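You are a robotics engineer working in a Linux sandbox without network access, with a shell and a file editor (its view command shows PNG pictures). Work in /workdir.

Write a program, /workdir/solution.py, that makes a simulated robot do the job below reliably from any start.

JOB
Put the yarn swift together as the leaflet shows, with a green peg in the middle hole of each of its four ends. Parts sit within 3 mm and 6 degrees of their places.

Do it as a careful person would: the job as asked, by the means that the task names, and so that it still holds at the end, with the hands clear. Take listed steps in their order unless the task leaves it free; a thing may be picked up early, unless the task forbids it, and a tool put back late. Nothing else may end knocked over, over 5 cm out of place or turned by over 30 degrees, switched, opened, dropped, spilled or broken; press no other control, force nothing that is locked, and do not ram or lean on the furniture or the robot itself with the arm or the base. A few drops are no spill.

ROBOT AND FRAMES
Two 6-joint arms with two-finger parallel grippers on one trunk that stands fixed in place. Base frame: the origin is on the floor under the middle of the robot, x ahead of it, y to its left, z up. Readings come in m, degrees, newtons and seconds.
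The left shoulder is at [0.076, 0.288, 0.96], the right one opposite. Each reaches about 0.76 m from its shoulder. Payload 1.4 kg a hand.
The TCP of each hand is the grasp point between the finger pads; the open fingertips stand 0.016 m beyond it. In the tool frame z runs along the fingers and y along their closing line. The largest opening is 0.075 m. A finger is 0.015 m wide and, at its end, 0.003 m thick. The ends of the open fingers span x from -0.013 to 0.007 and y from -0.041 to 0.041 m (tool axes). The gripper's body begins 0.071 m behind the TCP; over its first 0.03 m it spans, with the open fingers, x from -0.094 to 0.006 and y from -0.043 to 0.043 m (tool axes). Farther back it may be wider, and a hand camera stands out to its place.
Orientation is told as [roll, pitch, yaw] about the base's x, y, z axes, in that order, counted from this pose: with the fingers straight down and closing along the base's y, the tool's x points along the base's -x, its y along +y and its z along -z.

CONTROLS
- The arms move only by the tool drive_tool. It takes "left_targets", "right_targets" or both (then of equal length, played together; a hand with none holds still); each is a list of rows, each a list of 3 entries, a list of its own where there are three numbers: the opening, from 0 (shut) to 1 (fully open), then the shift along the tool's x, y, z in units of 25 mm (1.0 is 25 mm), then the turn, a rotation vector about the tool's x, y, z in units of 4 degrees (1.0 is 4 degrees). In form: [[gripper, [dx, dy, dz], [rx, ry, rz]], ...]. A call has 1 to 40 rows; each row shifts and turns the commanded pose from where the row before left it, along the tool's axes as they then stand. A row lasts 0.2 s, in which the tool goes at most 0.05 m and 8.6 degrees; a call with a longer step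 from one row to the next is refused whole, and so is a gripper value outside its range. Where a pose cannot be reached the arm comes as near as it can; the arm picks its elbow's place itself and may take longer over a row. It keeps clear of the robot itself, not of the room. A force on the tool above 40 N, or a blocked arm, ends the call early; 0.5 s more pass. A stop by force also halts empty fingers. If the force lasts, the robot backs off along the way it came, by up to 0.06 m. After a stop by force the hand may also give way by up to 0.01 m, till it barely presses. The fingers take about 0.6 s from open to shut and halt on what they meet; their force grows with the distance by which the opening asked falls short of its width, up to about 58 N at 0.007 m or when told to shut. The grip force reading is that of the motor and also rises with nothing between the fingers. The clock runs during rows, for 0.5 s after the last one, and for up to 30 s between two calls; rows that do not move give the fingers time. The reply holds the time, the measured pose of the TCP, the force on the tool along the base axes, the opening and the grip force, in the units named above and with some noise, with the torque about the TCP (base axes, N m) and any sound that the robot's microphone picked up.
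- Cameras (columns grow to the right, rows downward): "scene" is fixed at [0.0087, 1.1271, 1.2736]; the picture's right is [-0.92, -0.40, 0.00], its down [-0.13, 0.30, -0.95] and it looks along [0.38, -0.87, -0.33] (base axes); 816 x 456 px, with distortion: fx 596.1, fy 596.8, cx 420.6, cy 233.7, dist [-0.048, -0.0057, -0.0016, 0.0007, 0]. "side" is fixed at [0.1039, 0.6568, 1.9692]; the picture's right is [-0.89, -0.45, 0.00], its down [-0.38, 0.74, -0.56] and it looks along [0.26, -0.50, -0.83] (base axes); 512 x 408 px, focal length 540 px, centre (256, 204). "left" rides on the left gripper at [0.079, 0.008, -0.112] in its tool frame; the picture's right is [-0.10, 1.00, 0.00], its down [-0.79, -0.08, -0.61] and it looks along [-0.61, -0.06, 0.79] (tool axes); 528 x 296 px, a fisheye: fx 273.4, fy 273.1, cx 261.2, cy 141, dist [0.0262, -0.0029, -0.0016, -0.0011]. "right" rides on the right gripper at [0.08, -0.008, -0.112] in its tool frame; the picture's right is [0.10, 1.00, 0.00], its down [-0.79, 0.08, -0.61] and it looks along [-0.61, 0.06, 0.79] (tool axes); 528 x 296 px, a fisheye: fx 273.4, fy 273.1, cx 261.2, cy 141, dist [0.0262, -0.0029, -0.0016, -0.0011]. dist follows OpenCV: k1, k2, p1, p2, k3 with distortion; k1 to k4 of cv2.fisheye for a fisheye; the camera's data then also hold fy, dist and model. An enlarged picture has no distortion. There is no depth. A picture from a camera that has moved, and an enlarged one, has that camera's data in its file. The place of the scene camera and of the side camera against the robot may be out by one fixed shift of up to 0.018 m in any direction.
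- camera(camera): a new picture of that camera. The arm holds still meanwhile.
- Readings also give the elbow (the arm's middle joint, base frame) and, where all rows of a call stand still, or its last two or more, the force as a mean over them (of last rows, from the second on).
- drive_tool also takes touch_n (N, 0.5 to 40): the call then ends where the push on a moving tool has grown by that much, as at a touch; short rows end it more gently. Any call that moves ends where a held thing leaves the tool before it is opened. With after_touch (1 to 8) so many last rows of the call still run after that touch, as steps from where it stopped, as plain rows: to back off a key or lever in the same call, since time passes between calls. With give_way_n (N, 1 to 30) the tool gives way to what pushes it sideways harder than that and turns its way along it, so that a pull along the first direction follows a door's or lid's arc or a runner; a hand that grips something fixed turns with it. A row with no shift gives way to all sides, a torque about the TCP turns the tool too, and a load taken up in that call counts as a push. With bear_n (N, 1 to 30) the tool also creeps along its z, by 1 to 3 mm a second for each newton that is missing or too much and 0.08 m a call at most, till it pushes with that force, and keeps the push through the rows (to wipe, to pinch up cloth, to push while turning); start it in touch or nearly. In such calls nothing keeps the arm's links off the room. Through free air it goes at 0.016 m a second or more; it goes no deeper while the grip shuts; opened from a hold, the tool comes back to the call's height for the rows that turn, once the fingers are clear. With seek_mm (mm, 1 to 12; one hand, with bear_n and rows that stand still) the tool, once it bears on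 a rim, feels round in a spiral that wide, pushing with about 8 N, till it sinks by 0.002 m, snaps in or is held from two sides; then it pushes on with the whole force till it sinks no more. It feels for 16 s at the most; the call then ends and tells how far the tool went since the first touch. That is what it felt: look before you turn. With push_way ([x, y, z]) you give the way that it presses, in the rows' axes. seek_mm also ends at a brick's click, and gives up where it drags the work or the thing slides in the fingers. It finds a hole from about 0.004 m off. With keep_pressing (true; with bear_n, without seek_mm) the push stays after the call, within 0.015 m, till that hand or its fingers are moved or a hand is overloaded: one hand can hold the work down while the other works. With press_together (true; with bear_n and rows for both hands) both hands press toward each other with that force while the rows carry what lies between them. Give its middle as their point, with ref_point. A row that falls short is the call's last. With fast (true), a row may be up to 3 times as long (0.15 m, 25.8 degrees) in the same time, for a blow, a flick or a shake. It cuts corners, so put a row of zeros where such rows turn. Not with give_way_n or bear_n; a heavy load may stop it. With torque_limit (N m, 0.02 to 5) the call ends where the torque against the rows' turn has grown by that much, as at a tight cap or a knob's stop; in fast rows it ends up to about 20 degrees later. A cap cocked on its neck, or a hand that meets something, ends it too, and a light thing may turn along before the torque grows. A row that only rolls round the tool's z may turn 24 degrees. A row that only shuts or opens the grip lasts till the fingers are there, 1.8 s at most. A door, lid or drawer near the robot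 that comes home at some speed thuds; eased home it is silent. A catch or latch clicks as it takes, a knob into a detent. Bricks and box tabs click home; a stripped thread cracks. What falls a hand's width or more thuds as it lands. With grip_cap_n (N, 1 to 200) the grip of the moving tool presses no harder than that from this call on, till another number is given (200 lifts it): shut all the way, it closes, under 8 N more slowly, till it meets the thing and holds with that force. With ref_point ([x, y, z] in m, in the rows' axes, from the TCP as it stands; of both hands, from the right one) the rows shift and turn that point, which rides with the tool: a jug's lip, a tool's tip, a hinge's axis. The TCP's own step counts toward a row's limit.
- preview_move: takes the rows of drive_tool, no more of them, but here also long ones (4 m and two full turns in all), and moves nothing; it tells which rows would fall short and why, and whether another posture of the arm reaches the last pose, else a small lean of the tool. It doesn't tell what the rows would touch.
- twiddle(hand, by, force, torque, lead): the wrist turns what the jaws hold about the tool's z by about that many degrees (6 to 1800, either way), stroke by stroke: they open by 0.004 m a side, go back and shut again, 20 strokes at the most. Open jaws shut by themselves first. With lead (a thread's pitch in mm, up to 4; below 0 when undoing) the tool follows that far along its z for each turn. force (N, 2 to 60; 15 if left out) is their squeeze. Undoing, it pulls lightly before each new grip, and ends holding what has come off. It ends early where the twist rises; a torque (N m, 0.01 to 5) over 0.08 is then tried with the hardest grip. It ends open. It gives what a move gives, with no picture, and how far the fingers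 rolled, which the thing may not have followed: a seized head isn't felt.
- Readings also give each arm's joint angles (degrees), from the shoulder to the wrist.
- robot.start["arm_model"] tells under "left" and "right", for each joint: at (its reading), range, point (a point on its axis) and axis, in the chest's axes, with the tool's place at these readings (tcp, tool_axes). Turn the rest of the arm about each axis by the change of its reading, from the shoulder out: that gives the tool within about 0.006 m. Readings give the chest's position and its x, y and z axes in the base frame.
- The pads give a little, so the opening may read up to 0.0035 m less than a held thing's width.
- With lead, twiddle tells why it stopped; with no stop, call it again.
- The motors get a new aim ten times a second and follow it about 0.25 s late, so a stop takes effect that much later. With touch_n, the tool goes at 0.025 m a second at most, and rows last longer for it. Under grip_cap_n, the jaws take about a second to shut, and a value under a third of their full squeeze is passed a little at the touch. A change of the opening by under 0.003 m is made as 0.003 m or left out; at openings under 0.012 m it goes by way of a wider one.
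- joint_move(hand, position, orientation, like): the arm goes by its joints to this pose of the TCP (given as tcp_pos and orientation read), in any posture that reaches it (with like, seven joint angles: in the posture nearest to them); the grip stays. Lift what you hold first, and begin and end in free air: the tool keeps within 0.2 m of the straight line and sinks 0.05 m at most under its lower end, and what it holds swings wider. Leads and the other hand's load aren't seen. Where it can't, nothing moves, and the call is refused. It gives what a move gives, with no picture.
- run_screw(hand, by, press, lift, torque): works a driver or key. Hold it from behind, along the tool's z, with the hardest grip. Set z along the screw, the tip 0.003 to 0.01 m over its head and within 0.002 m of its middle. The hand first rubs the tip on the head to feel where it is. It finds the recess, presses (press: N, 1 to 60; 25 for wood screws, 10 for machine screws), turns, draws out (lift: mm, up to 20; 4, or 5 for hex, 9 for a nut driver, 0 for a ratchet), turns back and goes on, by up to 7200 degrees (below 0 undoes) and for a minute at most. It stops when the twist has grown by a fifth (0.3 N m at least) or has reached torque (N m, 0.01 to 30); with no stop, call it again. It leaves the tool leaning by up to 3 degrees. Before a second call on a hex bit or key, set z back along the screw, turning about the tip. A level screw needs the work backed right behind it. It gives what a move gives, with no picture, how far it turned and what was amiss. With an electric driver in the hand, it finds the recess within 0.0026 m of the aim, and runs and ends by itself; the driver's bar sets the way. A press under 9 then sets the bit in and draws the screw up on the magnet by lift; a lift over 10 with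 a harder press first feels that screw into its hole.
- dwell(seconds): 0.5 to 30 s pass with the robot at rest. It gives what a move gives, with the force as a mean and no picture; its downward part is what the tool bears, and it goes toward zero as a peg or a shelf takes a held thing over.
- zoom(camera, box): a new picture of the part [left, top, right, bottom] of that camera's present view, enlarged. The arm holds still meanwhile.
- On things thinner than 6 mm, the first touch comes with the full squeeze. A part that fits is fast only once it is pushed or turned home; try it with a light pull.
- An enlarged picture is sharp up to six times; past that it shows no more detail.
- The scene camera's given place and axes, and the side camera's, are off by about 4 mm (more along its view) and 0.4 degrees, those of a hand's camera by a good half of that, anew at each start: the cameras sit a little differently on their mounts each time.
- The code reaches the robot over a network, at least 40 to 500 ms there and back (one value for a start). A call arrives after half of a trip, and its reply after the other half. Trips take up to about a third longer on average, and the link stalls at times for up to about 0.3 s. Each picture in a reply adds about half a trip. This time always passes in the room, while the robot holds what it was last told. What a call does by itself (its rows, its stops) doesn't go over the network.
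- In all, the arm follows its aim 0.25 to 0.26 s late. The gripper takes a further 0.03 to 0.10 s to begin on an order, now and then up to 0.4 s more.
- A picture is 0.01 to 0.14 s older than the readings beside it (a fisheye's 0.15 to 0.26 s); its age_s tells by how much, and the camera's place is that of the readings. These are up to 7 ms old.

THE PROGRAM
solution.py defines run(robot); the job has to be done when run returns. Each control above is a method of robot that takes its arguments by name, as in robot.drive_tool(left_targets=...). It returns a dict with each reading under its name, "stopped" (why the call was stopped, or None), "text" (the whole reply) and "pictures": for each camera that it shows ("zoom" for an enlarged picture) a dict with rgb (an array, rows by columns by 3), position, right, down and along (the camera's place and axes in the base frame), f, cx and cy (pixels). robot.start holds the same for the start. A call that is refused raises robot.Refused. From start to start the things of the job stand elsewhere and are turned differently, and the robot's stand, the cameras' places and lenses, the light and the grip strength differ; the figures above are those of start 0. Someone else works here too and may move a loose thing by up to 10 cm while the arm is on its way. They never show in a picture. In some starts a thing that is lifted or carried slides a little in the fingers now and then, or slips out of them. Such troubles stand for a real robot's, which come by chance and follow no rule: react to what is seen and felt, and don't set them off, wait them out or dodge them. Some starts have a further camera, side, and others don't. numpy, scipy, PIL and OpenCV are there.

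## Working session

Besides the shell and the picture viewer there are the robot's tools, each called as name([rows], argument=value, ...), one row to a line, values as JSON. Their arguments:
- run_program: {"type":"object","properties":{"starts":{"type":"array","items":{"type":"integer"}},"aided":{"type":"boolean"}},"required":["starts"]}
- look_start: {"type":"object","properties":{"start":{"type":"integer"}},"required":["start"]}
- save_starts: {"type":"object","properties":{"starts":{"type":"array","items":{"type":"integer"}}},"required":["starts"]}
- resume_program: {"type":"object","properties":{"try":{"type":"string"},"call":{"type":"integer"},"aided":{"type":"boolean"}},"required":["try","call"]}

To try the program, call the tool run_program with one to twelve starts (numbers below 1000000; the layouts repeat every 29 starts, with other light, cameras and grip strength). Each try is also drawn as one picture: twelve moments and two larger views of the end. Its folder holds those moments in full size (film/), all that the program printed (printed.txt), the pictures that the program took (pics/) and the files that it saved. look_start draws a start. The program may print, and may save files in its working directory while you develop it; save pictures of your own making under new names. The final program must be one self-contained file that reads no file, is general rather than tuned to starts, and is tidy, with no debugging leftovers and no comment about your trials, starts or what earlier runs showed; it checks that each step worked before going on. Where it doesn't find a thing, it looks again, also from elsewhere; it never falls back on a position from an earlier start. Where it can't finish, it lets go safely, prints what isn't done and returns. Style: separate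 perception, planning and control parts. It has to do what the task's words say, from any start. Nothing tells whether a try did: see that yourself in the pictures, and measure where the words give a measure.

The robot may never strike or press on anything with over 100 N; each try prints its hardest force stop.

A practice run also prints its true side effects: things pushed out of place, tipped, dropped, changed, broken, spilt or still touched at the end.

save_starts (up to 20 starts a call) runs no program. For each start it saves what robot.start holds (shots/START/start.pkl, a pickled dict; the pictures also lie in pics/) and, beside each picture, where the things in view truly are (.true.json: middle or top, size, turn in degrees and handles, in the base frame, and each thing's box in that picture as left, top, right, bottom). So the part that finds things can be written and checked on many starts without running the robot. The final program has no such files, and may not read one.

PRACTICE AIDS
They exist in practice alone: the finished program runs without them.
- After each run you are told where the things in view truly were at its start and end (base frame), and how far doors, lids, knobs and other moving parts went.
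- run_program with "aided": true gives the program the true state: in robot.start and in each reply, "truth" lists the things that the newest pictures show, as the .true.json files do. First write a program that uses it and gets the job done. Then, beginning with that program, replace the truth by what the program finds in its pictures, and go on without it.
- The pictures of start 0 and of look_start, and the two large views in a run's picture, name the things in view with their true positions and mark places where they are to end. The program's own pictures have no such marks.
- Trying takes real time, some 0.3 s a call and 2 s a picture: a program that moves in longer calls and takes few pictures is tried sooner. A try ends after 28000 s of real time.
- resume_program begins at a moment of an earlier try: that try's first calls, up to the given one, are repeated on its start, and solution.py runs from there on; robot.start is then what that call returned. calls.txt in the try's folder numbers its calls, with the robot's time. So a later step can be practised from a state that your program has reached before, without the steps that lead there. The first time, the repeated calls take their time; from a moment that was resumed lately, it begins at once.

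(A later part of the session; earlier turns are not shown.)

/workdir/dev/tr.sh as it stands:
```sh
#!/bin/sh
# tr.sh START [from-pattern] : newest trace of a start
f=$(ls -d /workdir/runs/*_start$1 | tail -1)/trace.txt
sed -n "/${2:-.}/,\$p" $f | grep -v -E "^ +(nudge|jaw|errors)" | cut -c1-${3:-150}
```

```bash
cd /workdir; ls; ls runs | tail; wc -l src/* dev/*; dev/tr.sh 0 "STEP cross" | head -150
```

```text
bak
build.sh
dev
pics
runs
shots
solution.py
src
start0
summ.py
009_start0
010_start0
011_start0
012_start0
013_start0
014_start0
015_start0
016_start0
017_start0
018_start0
    419 src/a_geometry.py
    546 src/b_perception.py
    173 src/c_planning.py
    111 src/d_control.py
    292 src/e_job.py
     21 dev/col.py
     17 dev/common.py
     10 dev/crop.py
     16 dev/e1.py
     19 dev/e2.py
     18 dev/e3.py
     39 dev/e4.py
     12 dev/e5.py
     11 dev/e6.py
     13 dev/e7.py
     43 dev/err.pkl
     69 dev/fit0.py
     25 dev/fr.py
     20 dev/fr2.py
     29 dev/kin0.py
     58 dev/lib0.py
     12 dev/lint.py
   7296 dev/m1.png
   9836 dev/m2.png
     14 dev/mont.py
     36 dev/p_friction.py
     37 dev/relook.py
     39 dev/replay.py
     26 dev/t1.py
     36 dev/t10.py
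     41 dev/t2.py
     24 dev/t3.py
     29 dev/t4.py
     35 dev/t5.py
      5 dev/t6.py
     23 dev/t7.py
      8 dev/t8.py
     17 dev/t9.py
      4 dev/tr.sh
     82 dev/z_debug.py
  19561 total
STEP cross foot seat [0.451 -0.031 0.749] yaw 90
TAKE cross foot #29 t=55.1 left tilt 25 x-48 spins 0 180 cost 3 at [0.479 0.194 0.763]
  #32 l ft99 lo96 up98 W[-6 0] grasp[-4.9 -3.4 63.1][0.3 0.2 0.0]
  #34 l ft99 lo94 up99 W[-6 0] grasp[3.6 0.6 32.2][-0.1 -0.9 -0.3]
  #36 l ft99 lo90 W[-5 -1] grasp[-0.6 0.6 0.0][-0.2 0.5 0.2]
  #39 l ft99 lo98 up99 W[-6 -0] seat[-228.7 24.6 45.6][-0.9 1.0 77.2] hand[0.7 1.0 -0.1][0.2 -0.4 -0.8]
  #41 l ba99 ft89 W[-7 -3] seat[-7.1 4.3 80.9][-0.1 1.2 0.3] hand[0.7 1.0 0.1][0.3 -0.4 -0.8]
    aim: drift in seat frame [0.73 0.68]
  #43 l ba97 ft96 W[-7 -4] seat[0.4 0.5 62.4][0.1 0.4 -0.1] hand[0.7 1.0 0.1][0.3 -0.3 -0.8]
  #45 l ba94 ft95 W[-7 -3] seat[0.9 -1.9 56.2][-0.2 0.0 -0.4] hand[0.7 1.1 0.0][0.3 -0.3 -0.7]
  #47 l ba92 ft96 W[-7 -3] seat[0.2 -1.8 53.6][-0.0 0.1 -0.3] hand[0.7 1.1 0.0][0.2 -0.3 -0.7]
  #49 l ba92 ft95 W[-7 -2] seat[0.1 -1.2 56.5][0.2 -0.1 -0.3] hand[0.7 1.1 0.1][0.4 -0.3 -0.7]
  #51 l ba89 ft92 W[-7 -2] seat[0.5 0.8 48.3][0.4 -0.4 0.3] hand[0.7 1.1 0.0][0.2 -0.3 -0.7]
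    aim: drift in seat frame [0.74 0.68]
  #53 l ba92 ft94 W[-7 -2] seat[0.9 1.3 57.9][0.0 -0.2 0.5] hand[0.7 1.1 0.1][0.3 -0.4 -0.7]
  #55 l ba89 ft97 W[-7 -3] seat[-1.3 -1.5 54.8][-0.3 0.1 0.0] hand[0.7 1.1 0.1][0.3 -0.3 -0.7]
  #57 l ba90 ft90 W[-7 -3] seat[0.6 1.4 48.2][0.5 -0.8 -0.1] hand[0.7 1.1 0.1][0.2 -0.4 -0.7]
    aim: drift in seat frame [0.73 0.68]
  #59 l ba87 ft96 W[-7 -4] seat[-1.0 -1.1 54.2][-0.2 -0.2 0.0] hand[0.7 1.1 0.2][0.2 -0.5 -0.7]
  #61 l ba93 ft96 W[-7 -3] seat[-1.4 2.0 59.4][0.3 0.2 0.1] hand[0.7 1.1 0.2][0.2 -0.5 -0.7]
  #63 l ba90 ft96 W[-7 -3] seat[-2.0 0.2 54.8][0.1 0.2 0.0] hand[0.7 1.1 0.1][0.1 -0.4 -0.7]
  #65 l ba86 ft95 W[-8 -4] seat[0.3 1.8 49.3][0.5 -0.7 -0.1] hand[0.7 1.1 0.1][0.2 -0.5 -0.7]
    aim: drift in seat frame [0.74 0.68]
  #67 l ba89 ft95 W[-8 -4] seat[-0.6 -0.7 54.0][-0.2 -0.2 0.1] hand[0.7 1.1 0.2][0.2 -0.5 -0.7]
  #69 l ba91 ft95 W[-8 -4] seat[-0.7 -1.9 55.0][-0.2 0.0 -0.0] hand[0.7 1.1 0.2][0.1 -0.5 -0.6]
  #71 l ba89 ft95 W[-8 -4] seat[0.6 1.0 47.4][0.5 -0.2 -0.1] hand[0.7 1.1 0.2][0.2 -0.5 -0.6]
    aim: drift in seat frame [0.74 0.68]
  #73 l ba91 ft96 W[-7 -4] seat[1.2 1.3 58.7][0.3 0.1 0.2] hand[0.7 1.1 0.2][0.2 -0.5 -0.6]
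  #75 l ba92 ft95 W[-7 -4] seat[-0.1 -0.7 55.3][0.0 0.2 0.2] hand[0.7 1.1 0.2][0.1 -0.5 -0.6]
  #77 l ba88 ft86 W[-7 -4] seat[0.7 0.9 43.7][0.2 -0.1 -0.2] hand[0.7 1.2 0.2][0.2 -0.5 -0.6]
  #79 l ba96 ft97 W[-6 -5] seat[0.2 -0.3 22.8][0.5 -0.1 0.4] hand[0.7 1.2 0.1][0.2 -0.5 -0.6]
  #81 l ba98 ft98 W[-5 -5] seat[0.1 -0.3 1.7][0.0 -0.0 0.2] hand[0.8 1.1 -0.1][0.1 -0.3 -0.6]
  #84 l ba97 ft91 sits[0.1 0.3 0.7 0.0]
STEP disc seat [0.444 -0.030 0.764] yaw 0
TAKE disc #84 t=124.2 right tilt 35 x-9 spins 345 45 cost 24 at [0.648 -0.303 0.752]
  #88 r di99 grasp[-7.4 -17.2 53.0][-0.4 0.0 -0.3]
  #90 r di97 grasp[-0.9 -1.4 23.4][0.0 -0.1 -0.1]
  #92 r di90 grasp[1.7 2.0 4.3][0.1 -0.4 -0.0]
  #94 r di88 grasp[-0.1 1.5 0.3][-0.0 -0.1 -0.0]
  #97 r di87 seat[-29.9 -332.2 23.5][0.5 1.1 -60.2] hand[0.2 2.8 0.6][-0.2 0.2 0.0]
  #99 r ba87 di91 ft88 seat[-13.0 4.1 67.5][-0.4 -0.3 3.6] hand[-0.3 2.8 1.0][-0.2 0.1 0.0]
    aim: drift in seat frame [1.00 -0.10]
  #101 r ba99 di91 ft91 seat[-1.4 0.6 57.5][-0.1 -0.2 0.7] hand[-0.3 2.8 0.9][-0.1 0.1 0.0]
  #103 r ba96 di94 ft88 seat[-0.7 -0.3 47.1][-0.1 0.4 -0.2] hand[-0.4 2.7 1.0][-0.1 0.1 0.0]
  #105 r ba96 di90 ft85 W[6 -2] seat[-1.1 -0.3 36.7][-0.1 -0.1 -0.2] hand[-0.7 2.8 1.1][-0.0 0.4 0.0]
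  #107 r ba91 di84 ft90 W[6 -2] seat[-0.3 0.0 14.9][-0.3 -0.5 -0.3] hand[-0.3 2.8 0.9][-0.2 0.2 0.0]
    press 3
  #110 r ba90 di75 ft86 W[6 -3] seat[0.0 -0.2 0.7][-0.3 -0.6 -0.3] hand[-0.1 2.6 0.8][-0.5 0.4 0.0]
  #113 r ba97 di97 ft99 W[6 -3] sits[1.1 0.6 0.5 44.7]
STEP lower arm seat [0.457 -0.026 0.779] yaw -3
TAKE lower arm #113 t=169.8 left tilt 15 x-48 spins 0 0 cost 1 at [0.499 0.273 0.763]
  #117 l lo99 up99 W[-2 -0] grasp[-7.2 -2.5 64.1][-1.2 -0.2 -0.1]
  #119 l lo99 up99 W[-3 -0] grasp[2.0 -0.4 29.9][-0.2 -0.2 -0.1]
  #121 l lo99 up99 W[-4 -1] grasp[1.4 -0.8 3.5][0.0 -0.3 -0.2]
  #123 l lo99 up96 W[-4 -0] grasp[-1.5 -1.1 -2.0][-0.1 0.3 -0.1]
  #125 l lo99 up95 W[-5 -1] grasp[-0.0 -0.1 -1.4][-0.2 0.0 0.2]
  #128 l lo98 up99 W[-4 0] seat[20.5 302.1 14.6][-0.3 1.5 -8.6] hand[0.3 1.2 1.2][-0.1 -0.1 -0.5]
  #130 l ft99 lo97 W[-3 -3] seat[4.9 3.9 52.2][1.1 0.7 -4.1] hand[0.4 1.2 1.1][-0.1 -0.1 -0.5]
    aim: drift in seat frame [0.80 -0.60]
  #132 l ft99 lo98 W[-4 -2] seat[1.6 0.3 44.6][0.3 0.4 -0.1] hand[0.4 1.2 1.2][0.0 -0.1 -0.5]
  #134 l ft99 lo98 W[-5 -2] seat[-1.4 0.6 31.6][0.3 0.2 0.2] hand[0.4 1.2 1.2][0.0 -0.1 -0.5]
  #136 l ft99 lo98 W[-4 -2] seat[-1.0 0.0 34.3][-0.2 -0.1 0.2] hand[0.4 1.2 1.2][-0.2 -0.1 -0.5]
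  #138 l ft99 lo98 W[-5 -1] seat[-0.8 0.4 26.2][-0.0 -0.3 0.3] hand[0.4 1.2 1.2][-0.1 -0.1 -0.5]
    aim: drift in seat frame [0.80 -0.60]
  #140 l ft99 lo97 W[-4 -1] seat[-2.5 1.7 32.5][0.1 -0.1 0.1] hand[0.4 1.2 1.2][-0.1 -0.1 -0.5]
  #142 l ft99 lo98 W[-4 -1] seat[-1.4 0.3 37.1][0.1 -0.2 0.1] hand[0.4 1.2 1.2][0.0 -0.1 -0.5]
  #144 l ft99 lo98 W[-5 -1] seat[-0.3 -0.2 28.8][-0.1 -0.5 -0.3] hand[0.4 1.2 1.2][-0.0 -0.1 -0.5]
    aim: drift in seat frame [0.80 -0.60]
  #146 l ft99 lo98 W[-4 -1] seat[0.5 -1.4 36.5][-0.1 -0.3 -0.3] hand[0.4 1.2 1.2][-0.1 -0.1 -0.5]
  #148 l ft99 lo97 W[-4 -1] seat[-1.9 2.2 34.0][0.2 0.5 0.1] hand[0.4 1.2 1.2][-0.1 -0.1 -0.5]
  #150 l ft99 lo99 W[-4 -0] seat[0.1 1.0 35.3][-0.5 -0.0 -0.0] hand[0.4 1.2 1.2][-0.1 -0.1 -0.5]
  #152 l ft99 lo98 W[-4 -1] seat[0.3 0.5 29.3][-0.3 -0.1 -0.0] hand[0.4 1.2 1.2][-0.1 -0.1 -0.5]
    aim: drift in seat frame [0.80 -0.60]
  #154 l ft99 lo98 W[-5 -1] seat[-1.2 1.7 32.6][0.2 0.4 0.0] hand[0.4 1.3 1.2][-0.1 -0.1 -0.5]
  #156 l ft99 lo98 W[-5 -1] seat[-0.9 0.8 35.3][0.0 -0.1 0.0] hand[0.4 1.2 1.2][-0.1 -0.1 -0.5]
  #158 l ft99 lo98 W[-5 -1] seat[-0.6 -0.4 37.0][-0.1 -0.2 0.0] hand[0.4 1.2 1.2][-0.1 -0.1 -0.5]
  #160 l ft99 lo98 W[-5 -1] seat[-1.3 -0.1 23.8][-0.1 -0.3 -0.0] hand[0.4 1.3 1.2][-0.1 -0.1 -0.5]
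  #162 l ba89 ft99 lo97 W[-5 -1] seat[-0.5 -0.4 5.1][-0.2 -0.4 0.0] hand[0.4 1.2 1.2][-0.2 -0.1 -0.5]
    press 3
  #165 l ba85 ft99 lo98 W[-4 -0] seat[-0.4 -0.5 0.5][-0.0 -0.2 -0.0] hand[0.4 1.3 1.3][-0.1 -0.2 -0.4]
  #168 l ba93 di99 ft99 lo99 W[-4 -1] sits[0.7 0.8 0.1 0.0]
STEP upper arm seat [0.445 -0.024 0.779] yaw 90
TAKE upper arm #168 t=243.3 left tilt 15 x-48 spins 0 180 cost 2 at [0.519 0.351 0.763]
  #171 l up99 W[-1 2] grasp[-1.0 -3.0 68.9][0.4 -1.1 0.4]
  #173 l up99 W[-1 2] grasp[1.3 1.6 29.1][0.2 -0.4 -0.1]
  #175 l up99 W[-1 2] grasp[-0.6 1.6 2.4][0.0 0.2 -0.1]
  #177 l up99 W[-1 1] grasp[1.1 1.3 0.1][-0.0 -0.2 -0.1]
  #180 l up99 W[-1 1] seat[-376.9 72.0 16.7][-1.1 0.9 77.0] hand[-0.5 1.0 0.3][0.3 0.0 -0.9]
  #182 l ba99 lo99 up99 W[-8 -9] seat[-12.3 -1.0 45.9][-0.4 0.5 0.3] hand[-0.4 1.0 0.2][0.4 -0.0 -0.8]
    aim: drift in seat frame [0.72 0.70]
  #184 l ba99 lo99 up99 W[-8 -9] seat[0.9 -0.7 33.0][0.0 0.2 -0.2] hand[-0.4 1.0 0.2][0.5 -0.0 -0.8]
  #186 l ba99 lo99 up99 W[-8 -8] seat[0.7 -1.6 26.5][0.1 0.0 -0.2] hand[-0.4 1.0 0.2][0.5 -0.0 -0.8]
  #188 l ba99 lo99 up99 W[-7 -9] seat[0.3 -1.3 25.2][0.1 -0.1 -0.1] hand[-0.4 1.0 0.2][0.5 -0.0 -0.8]
  #190 l ba99 lo99 up99 W[-7 -8] seat[-0.1 -1.3 26.1][0.1 0.0 0.1] hand[-0.4 1.0 0.2][0.6 -0.0 -0.8]
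  #192 l ba99 lo99 up99 W[-7 -8] seat[0.5 0.3 19.2][0.2 -0.4 0.2] hand[-0.4 1.1 0.2][0.6 -0.1 -0.8]
    aim: drift in seat frame [0.72 0.70]
  #194 l ba99 lo99 up99 W[-7 -8] seat[-1.4 -1.0 25.0][-0.3 -0.1 0.1] hand[-0.4 1.1 0.3][0.5 -0.1 -0.8]
  #196 l ba99 lo99 up99 W[-7 -8] seat[-0.6 -0.0 16.3][0.1 -0.5 0.1] hand[-0.4 1.1 0.3][0.5 -0.1 -0.8]
    press 3
  #199 l ba99 lo99 up99 W[-7 -8] seat[0.0 0.1 -0.1][-0.5 -0.2 0.2] hand[-0.4 1.1 0.4][0.3 -0.2 -0.7]
  #202 l ba99 lo99 up99 W[-7 -8] sits[0.1 0.2 0.2 0.1]
STEP second peg seat [0.443 0.074 0.788] yaw 90
TAKE second peg #202 t=292.8 right tilt 28 x0 spins 0 315 cost 2 at [0.409 -0.328 0.764]
  #206 r p199 p298 p397 p497 W[0 -7] grasp[-7.0 -1.1 85.4][0.1 -0.6 -0.2]
  #208 r p199 p290 p398 p498 W[1 -6] grasp[-1.1 -0.1 41.0][0.4 0.2 -0.3]
  #210 r p199 p294 p397 p497 W[1 -4] grasp[0.0 -0.4 3.9][-0.2 -0.3 -0.0]
  #212 r p199 p299 p361 p461 W[2 -5] grasp[-1.4 0.4 -1.7][0.0 0.5 0.0]
  #215 r p294 p392 p493 W[0 -4] seat[-304.5 -260.4 14.0][-0.2 1.6 -45.3] hand[-0.1 2.6 2.0][-0.2 0.2 -0.0]
  #217 r p276 up93 W[4 -4] seat[-11.9 8.7 41.9][-1.0 3.8 3.4] hand[0.7 2.6 0.7][-0.5 3.8 0.0]
    aim: drift in seat frame [1.00 0.04]
  #219 r p282 up99 W[5 -4] seat[-2.0 4.4 22.5][0.1 0.1 0.8] hand[0.6 2.7 0.9][-0.3 3.0 0.0]
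  #221 r p276 up99 W[5 -4] seat[-0.3 -0.0 23.5][-0.0 -1.1 -0.1] hand[1.4 2.8 0.1][-0.2 1.9 0.0]
  #223 r p288 up99 W[4 -4] seat[0.3 -0.3 13.9][0.2 0.9 -0.2] hand[0.6 2.8 0.9][-0.3 3.5 0.0]
    aim: drift in seat frame [1.00 0.05]
  #225 r p282 up99 W[4 -4] seat[0.6 -0.2 23.3][0.2 -0.0 -0.2] hand[0.7 2.8 0.7][-0.3 3.5 0.0]
  #227 r p288 up99 W[4 -4] seat[-3.2 -0.3 18.7][0.1 0.5 -0.2] hand[0.7 2.8 0.8][-0.4 3.5 0.0]
  #229 r p279 up99 W[3 -4] seat[-2.0 -0.9 21.1][0.1 -0.4 -0.3] hand[0.7 2.8 0.9][-0.2 3.1 0.0]
  #231 r p270 up90 W[4 -3] seat[0.6 -0.4 14.7][0.4 -2.4 -0.7] hand[1.1 2.9 0.6][-0.1 1.5 0.0]
    aim: drift in seat frame [1.00 0.04]
  #233 r p282 up99 W[3 -5] seat[-0.5 -0.5 25.8][-0.2 1.0 0.2] hand[0.7 2.8 1.0][-0.2 2.7 0.0]
  #235 r p265 up99 W[4 -4] seat[-2.9 1.2 15.0][-0.1 -0.6 0.2] hand[1.2 2.9 0.4][-0.1 1.7 0.0]
  #237 r p285 up99 W[4 -6] seat[-2.0 1.6 21.6][-0.5 1.2 0.5] hand[0.6 2.8 1.0][-0.3 2.7 0.1]
  #239 r p271 W[10 -0] seat[3.5 2.5 5.4][0.2 -5.4 0.1] hand[4.8 3.1 -3.2][0.2 -3.0 0.1]
END real 579s cpu 55s calls 240
```

```bash
cd /workdir; cat src/e_job.py
```

```text
# ======================================================================================
# The job
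# ======================================================================================

SURVEY_POINTS = [(0.47, 0.3), (0.48, 0.04), (0.64, 0.3), (0.36, 0.26), (0.62, 0.05), (0.7, 0.4), (0.36, 0.0)]
THREADING_AIMS = np.array([(1.1, 0), (1.6, 0), (1.1, 1), (1.1, -1), (0.3, 0), (2.5, 0), (1.5, 2), (1.5, -2),
                           (1.1, 0), (-0.8, 0)]) / 1000     # short of the hole, and to its side


class Unfinished(Exception):
    """The job cannot be taken any further."""


@dataclass
class Step:
    """A part and where it belongs."""
    name: str
    place: np.ndarray   # the part's final pose, in the frame of its host
    host: str           # the part that it goes into; None for the swift's axis or the table
    gate: float         # its height over that place where it meets the pin or the hole
    force: float = 4.0  # the hardest push for it, in newtons


def misfit(pose, seat):
    """Height over the seat, distance from its axis, lean and turn."""
    local = inverse(seat) @ pose
    return local[2, 3], np.hypot(*local[:2, 3]), lean_of(local), abs(wrap(yaw_of(local), 180))


class Builder:
    def __init__(self, robot):
        self.hands = {side: Hand(robot, side) for side in SIDES}
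        self.arms = [hand.arm for hand in self.hands.values()]
        self.scene = Scene()
        self.hand = None        # the hand at work; the other one waits aside
        self.load = None        # the name of what it holds
        self.in_hand = None     # that part's pose in the tool frame

    # ---- moving about

    def travel(self, goal):
        hand, load = self.hand, np.zeros((0, 3))
        if self.load:
            load = carry(self.in_hand, self.scene.things[self.load].shape.edges["point"][::3])
        hand.move(*plan_route(hand.arm, hand.pose, goal, hand.opening, load, self.scene.besides(self.load)))

    def park(self):
        if self.hand:
            self.travel(level(0.24, 0.34 * SIDES[self.hand.side], TABLE + 0.28) @ pointing(10))
        self.hand = None

    def use(self, side):
        if self.hand is not self.hands[side]:
            self.park()
            self.hand = self.hands[side]
        return self.hand

    # ---- looking

    def look(self, view=WIDE_VIEW, unsure=(), missing=()):
        """Takes a picture, updates the scene and the arm's model; returns the names seen."""
        scene, picture = self.scene, self.hand.picture(view)
        if self.load:
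            shape = scene.things[self.load].shape
            scene.things[self.load] = Item(shape, picture.tool @ self.in_hand,
                                           spread(2, 2, 2, 1 if shape.boxes else 0.01), held=True)
        sighting = Sighting(picture, scene)
        for name in missing:
            sighting.discover(name)
        scene.things.update(sighting.items)
        guesses = {name: scene.expected(name) for name, item in scene.things.items() if name not in BOARDS
                   and picture.remoteness(item.place) < max(0.55, 1.2 * item.remoteness)}
        for name in unsure:
            item = scene.things[name]
            guesses[name] = Item(item.shape, item.pose, spread(3, 3, 3, 3 if item.shape.boxes else 0.01))
        sighting.confirm(guesses)
        scene.update(sighting.items)
        self.hand.learn(picture, sighting.picture)
        if self.load in sighting.items:
            self.in_hand = inverse(sighting.picture.tool) @ sighting.items[self.load].pose
        return set(sighting.items)

    def survey(self):
        """Looks the table over with both hands until every thing is found."""
        for side in SIDES:
            self.use(side)
        for swing, (x, y), side in itertools.product((0, 35, -35), SURVEY_POINTS, ("right", "left")):
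            missing = [name for name in SHAPES if name not in self.scene.things]
            if not missing:
                return
            hand = self.use(side)
            self.travel(overview(hand.arm, (x, y * SIDES[side]), swing))
            self.look(missing=missing)
        raise Unfinished("could not find the " + ", ".join(missing))

    def search(self, name, around):
        """Looks for a thing that is no longer where it was: nearby first, then all over."""
        self.scene.things.pop(name, None)
        side = self.hand.side
        for swing in (0, 40, -40):
            hand = self.use(side)
            self.travel(overview(hand.arm, around, swing, distance=0.38))
            if name in self.look(missing=[name]):
                return
        self.survey()

    def check_on(self, name):
        if name not in self.look():
            self.search(name, self.scene.things[name].place)
            raise Mishap(f"the {name} was not where it had been")

    # ---- handling

    def seat(self, step):
        return (self.scene.things[step.host].pose if step.host else self.scene.swift) @ step.place

    def take(self, name, plan):
        hand, grip, things = self.use(plan.side), plan.grip, self.scene.things
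        things[name] = replace(things[name], pose=things[name].pose @ turn("z", plan.spin))

        def grasp(height=0.0):
            return raised(things[name].pose @ grip.tool, height)

        hand.set_opening(grip.opening)
        self.travel(grasp(grip.depth + 0.05))
        for height in (grip.depth + 0.014, 0.002):
            self.check_on(name)
            hand.nudge(grasp(height))
        for _ in range(4):
            self.check_on(name)
            distance, angle = apart(hand.pose, grasp())
            if distance < 0.0022 and angle < 2:
                break
            hand.nudge(grasp())
        in_hand = inverse(hand.pose) @ things[name].pose
        hand.set_opening(0.0)
        if abs(hand.opening - grip.width) > 0.005:
            hand.set_opening(grip.opening)
            hand.move(raised(hand.pose, grip.depth + 0.04))
            raise Mishap(f"the fingers did not close on the {name}")
        self.load, self.in_hand = name, in_hand
        if things[name].shape is SEATED_PEG:
            things[name] = replace(things[name], shape=PEG)
        hand.move(raised(hand.pose, 0.04), pace=0.008)
        self.watch_load(grip)

    def watch_load(self, grip, view=WIDE_VIEW):
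        """Looks at the held part and what is around it; returns the names seen."""
        name = self.load
        if self.hand.opening < grip.width - 0.008:
            self.load = None
            self.search(name, self.hand.pose[:3, 3])
            raise Mishap(f"the {name} slipped out of the fingers")
        seen = self.look(view)
        if name not in seen:
            raise Unfinished(f"lost sight of the {name} in the hand")
        return seen

    def measure(self, step, plan):
        """The held part's misfit, from one picture that shows both the part and its seat."""
        hand, view = self.hand, WIDE_VIEW
        if self.scene.things[step.name].shape is PEG:
            around = carry(self.seat(step), corners((-0.04, -0.04, 0), (0.04, 0.04, 0)))
            view = hand.view_of(np.r_[around, carry(hand.pose @ self.in_hand, [(0, 0, PEG_LENGTH + 0.005)])])
        seen = self.watch_load(plan.grip, view)
        if self.scene.built and not seen & ({step.host} if step.host else set(FEET)):
            raise Unfinished("lost sight of the swift")
        return misfit(self.scene.things[step.name].pose, self.seat(step) @ turn("z", plan.seat_spin))

    def tool_at(self, step, plan, height):
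        """The tool pose that holds the part this high over its seat."""
        return self.seat(step) @ turn("z", plan.seat_spin) @ shift(z=height) @ inverse(self.in_hand)

    def drift(self, step):
        """The level direction in which the held part wanders when it is pushed down on a rim."""
        point = self.seat(step)[:3, 3] + step.gate * UP
        return unit(carry(swayed(self.hand.pose[:3, 3], self.hand.give(point)), point)[:2] - point[:2])

    def thread(self, step, plan):
        """Gets the held part started on the pin or in its hole.

        It aims a little short, because a push on the soft arm carries the part forward.
        """
        hand, gate = self.hand, step.gate
        self.measure(step, plan)
        hand.nudge(self.tool_at(step, plan, gate + 0.012))
        for short, aside in THREADING_AIMS:
            x, y = self.drift(step)
            aim = shift(-short * x - aside * y, -short * y + aside * x)

            def at(height):
                return aim @ self.tool_at(step, plan, gate + height)

            for tolerance in (0.8, 1.0, 1.2, 1.5, 2.0):
                self.measure(step, plan)
                height, off, lean, twisted = misfit(hand.pose @ self.in_hand, at(0.0) @ self.in_hand)
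                if 0.002 < height < 0.01 and max(off / 0.001, lean / 1.2, twisted / 1.5) < tolerance:
                    break
                hand.nudge(*[at(0.014)] * int(height < 0.009), at(0.005), touching=height < 0.002)
            hand.nudge(at(-0.008), pace=0.004)
            if self.measure(step, plan)[0] < gate - 0.0045:
                return
            hand.nudge(at(0.014), at(0.005), touching=True)
        raise Unfinished(f"the {step.name} would not go in")

    def sink(self, step, plan):
        """Lowers the held part the rest of the way and presses it home."""
        hand, force = self.hand, 3.0
        height = misfit(hand.pose @ self.in_hand, self.seat(step))[0]
        for _ in range(10):
            hand.nudge(self.tool_at(step, plan, max(height - 0.022, -0.003)), touching=step.gate > 0)
            if height < 0.019:
                hand.press(self.seat(step)[:3, 3], force)
                force = min(1.6 * force, step.force)
            height = self.measure(step, plan)[0]
            if height < 0.002 or height < 0.004 and not step.gate:
                return

    def let_go(self, grip):
        hand, name, things = self.hand, self.load, self.scene.things
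        shape = things[name].shape
        things[name] = Item(SEATED_PEG if shape is PEG else shape, things[name].pose)
        self.load = None
        hand.set_opening(grip.opening)
        hand.move(raised(hand.pose, grip.depth + 0.04), pace=0.012)

    def sits(self, step):
        item = self.scene.things[step.name]
        height, off, lean, _ = misfit(item.pose, self.seat(step))
        return max(abs(height), off) < (0.0025 if step.gate else 0.008) and lean < 3

    def perform(self, step):
        name, scene = step.name, self.scene
        for _ in range(6):
            plan = plan_transfer(self.arms, scene.things[name], self.seat(step), scene.besides(name))
            if plan is None:
                raise Unfinished(f"the {name} is out of reach")
            try:
                self.take(name, plan)
                self.travel(self.tool_at(step, plan, step.gate + 0.03))
                if step.gate:
                    self.thread(step, plan)
                else:
                    self.measure(step, plan)
                self.sink(step, plan)
                self.let_go(plan.grip)
                if name not in self.look(unsure=[name]):
                    self.search(name, self.seat(step)[:3, 3])
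                if self.sits(step):
                    return
            except Mishap as mishap:
                print(f"Trying again: {mishap}.")
        raise Unfinished(f"the {name} does not sit in its place")

    def add(self, step):
        self.perform(step)
        self.scene.built[step.name] = self.scene.built.get(step.host, np.eye(4)) @ step.place
        self.scene.update({step.name: self.scene.things[step.name]})
        self.scene.things[step.name].pose = self.scene.place_of(step.name)

    # ---- the leaflet's steps

    def build(self):
        scene, things = self.scene, self.scene.things
        self.survey()
        scene.swift = plan_site(self.arms, scene)
        if scene.swift is not None:
            self.perform(Step("base", np.eye(4), None, 0.0))
        scene.swift = level(*things["base"].place[:2], TABLE + BAR_HEIGHT / 2, yaw_of(things["base"].pose))
        scene.built["base"] = np.eye(4)
        self.add(Step("cross foot", turn("z", 90), None, PIN_TOP))
        self.add(Step("disc", shift(z=DISC_SEAT), None, PIN_TOP - BAR_HEIGHT / 2))
        self.add(Step("lower arm", shift(z=ARM_SEAT), None, PIN_TOP - ARM_SEAT + BAR_HEIGHT / 2))
        self.add(Step("upper arm", turn("z", 90), "lower arm", PIN_TOP - ARM_SEAT))
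        rack = np.mean([things[name].place for name in PEGS], axis=0)
        holes = [(arm, shift(way * PEG_HOLE, 0, BAR_HEIGHT / 2)) for arm in ARMS for way in (-1, 1)]
        holes.sort(key=lambda hole: -np.linalg.norm((scene.place_of(hole[0]) @ hole[1])[:3, 3] - rack))
        pegs = sorted(PEGS, key=lambda name: np.linalg.norm(things[name].place - scene.swift[:3, 3]))
        for name, (arm, hole) in zip(pegs, holes):
            self.add(Step(name, hole, arm, TENON_LENGTH, force=20.0))


def run(robot):
    builder = Builder(robot)
    try:
        builder.build()
        print("The yarn swift is together.")
    except Unfinished as reason:
        print(f"Not finished: {reason}.")
    builder.park()
```

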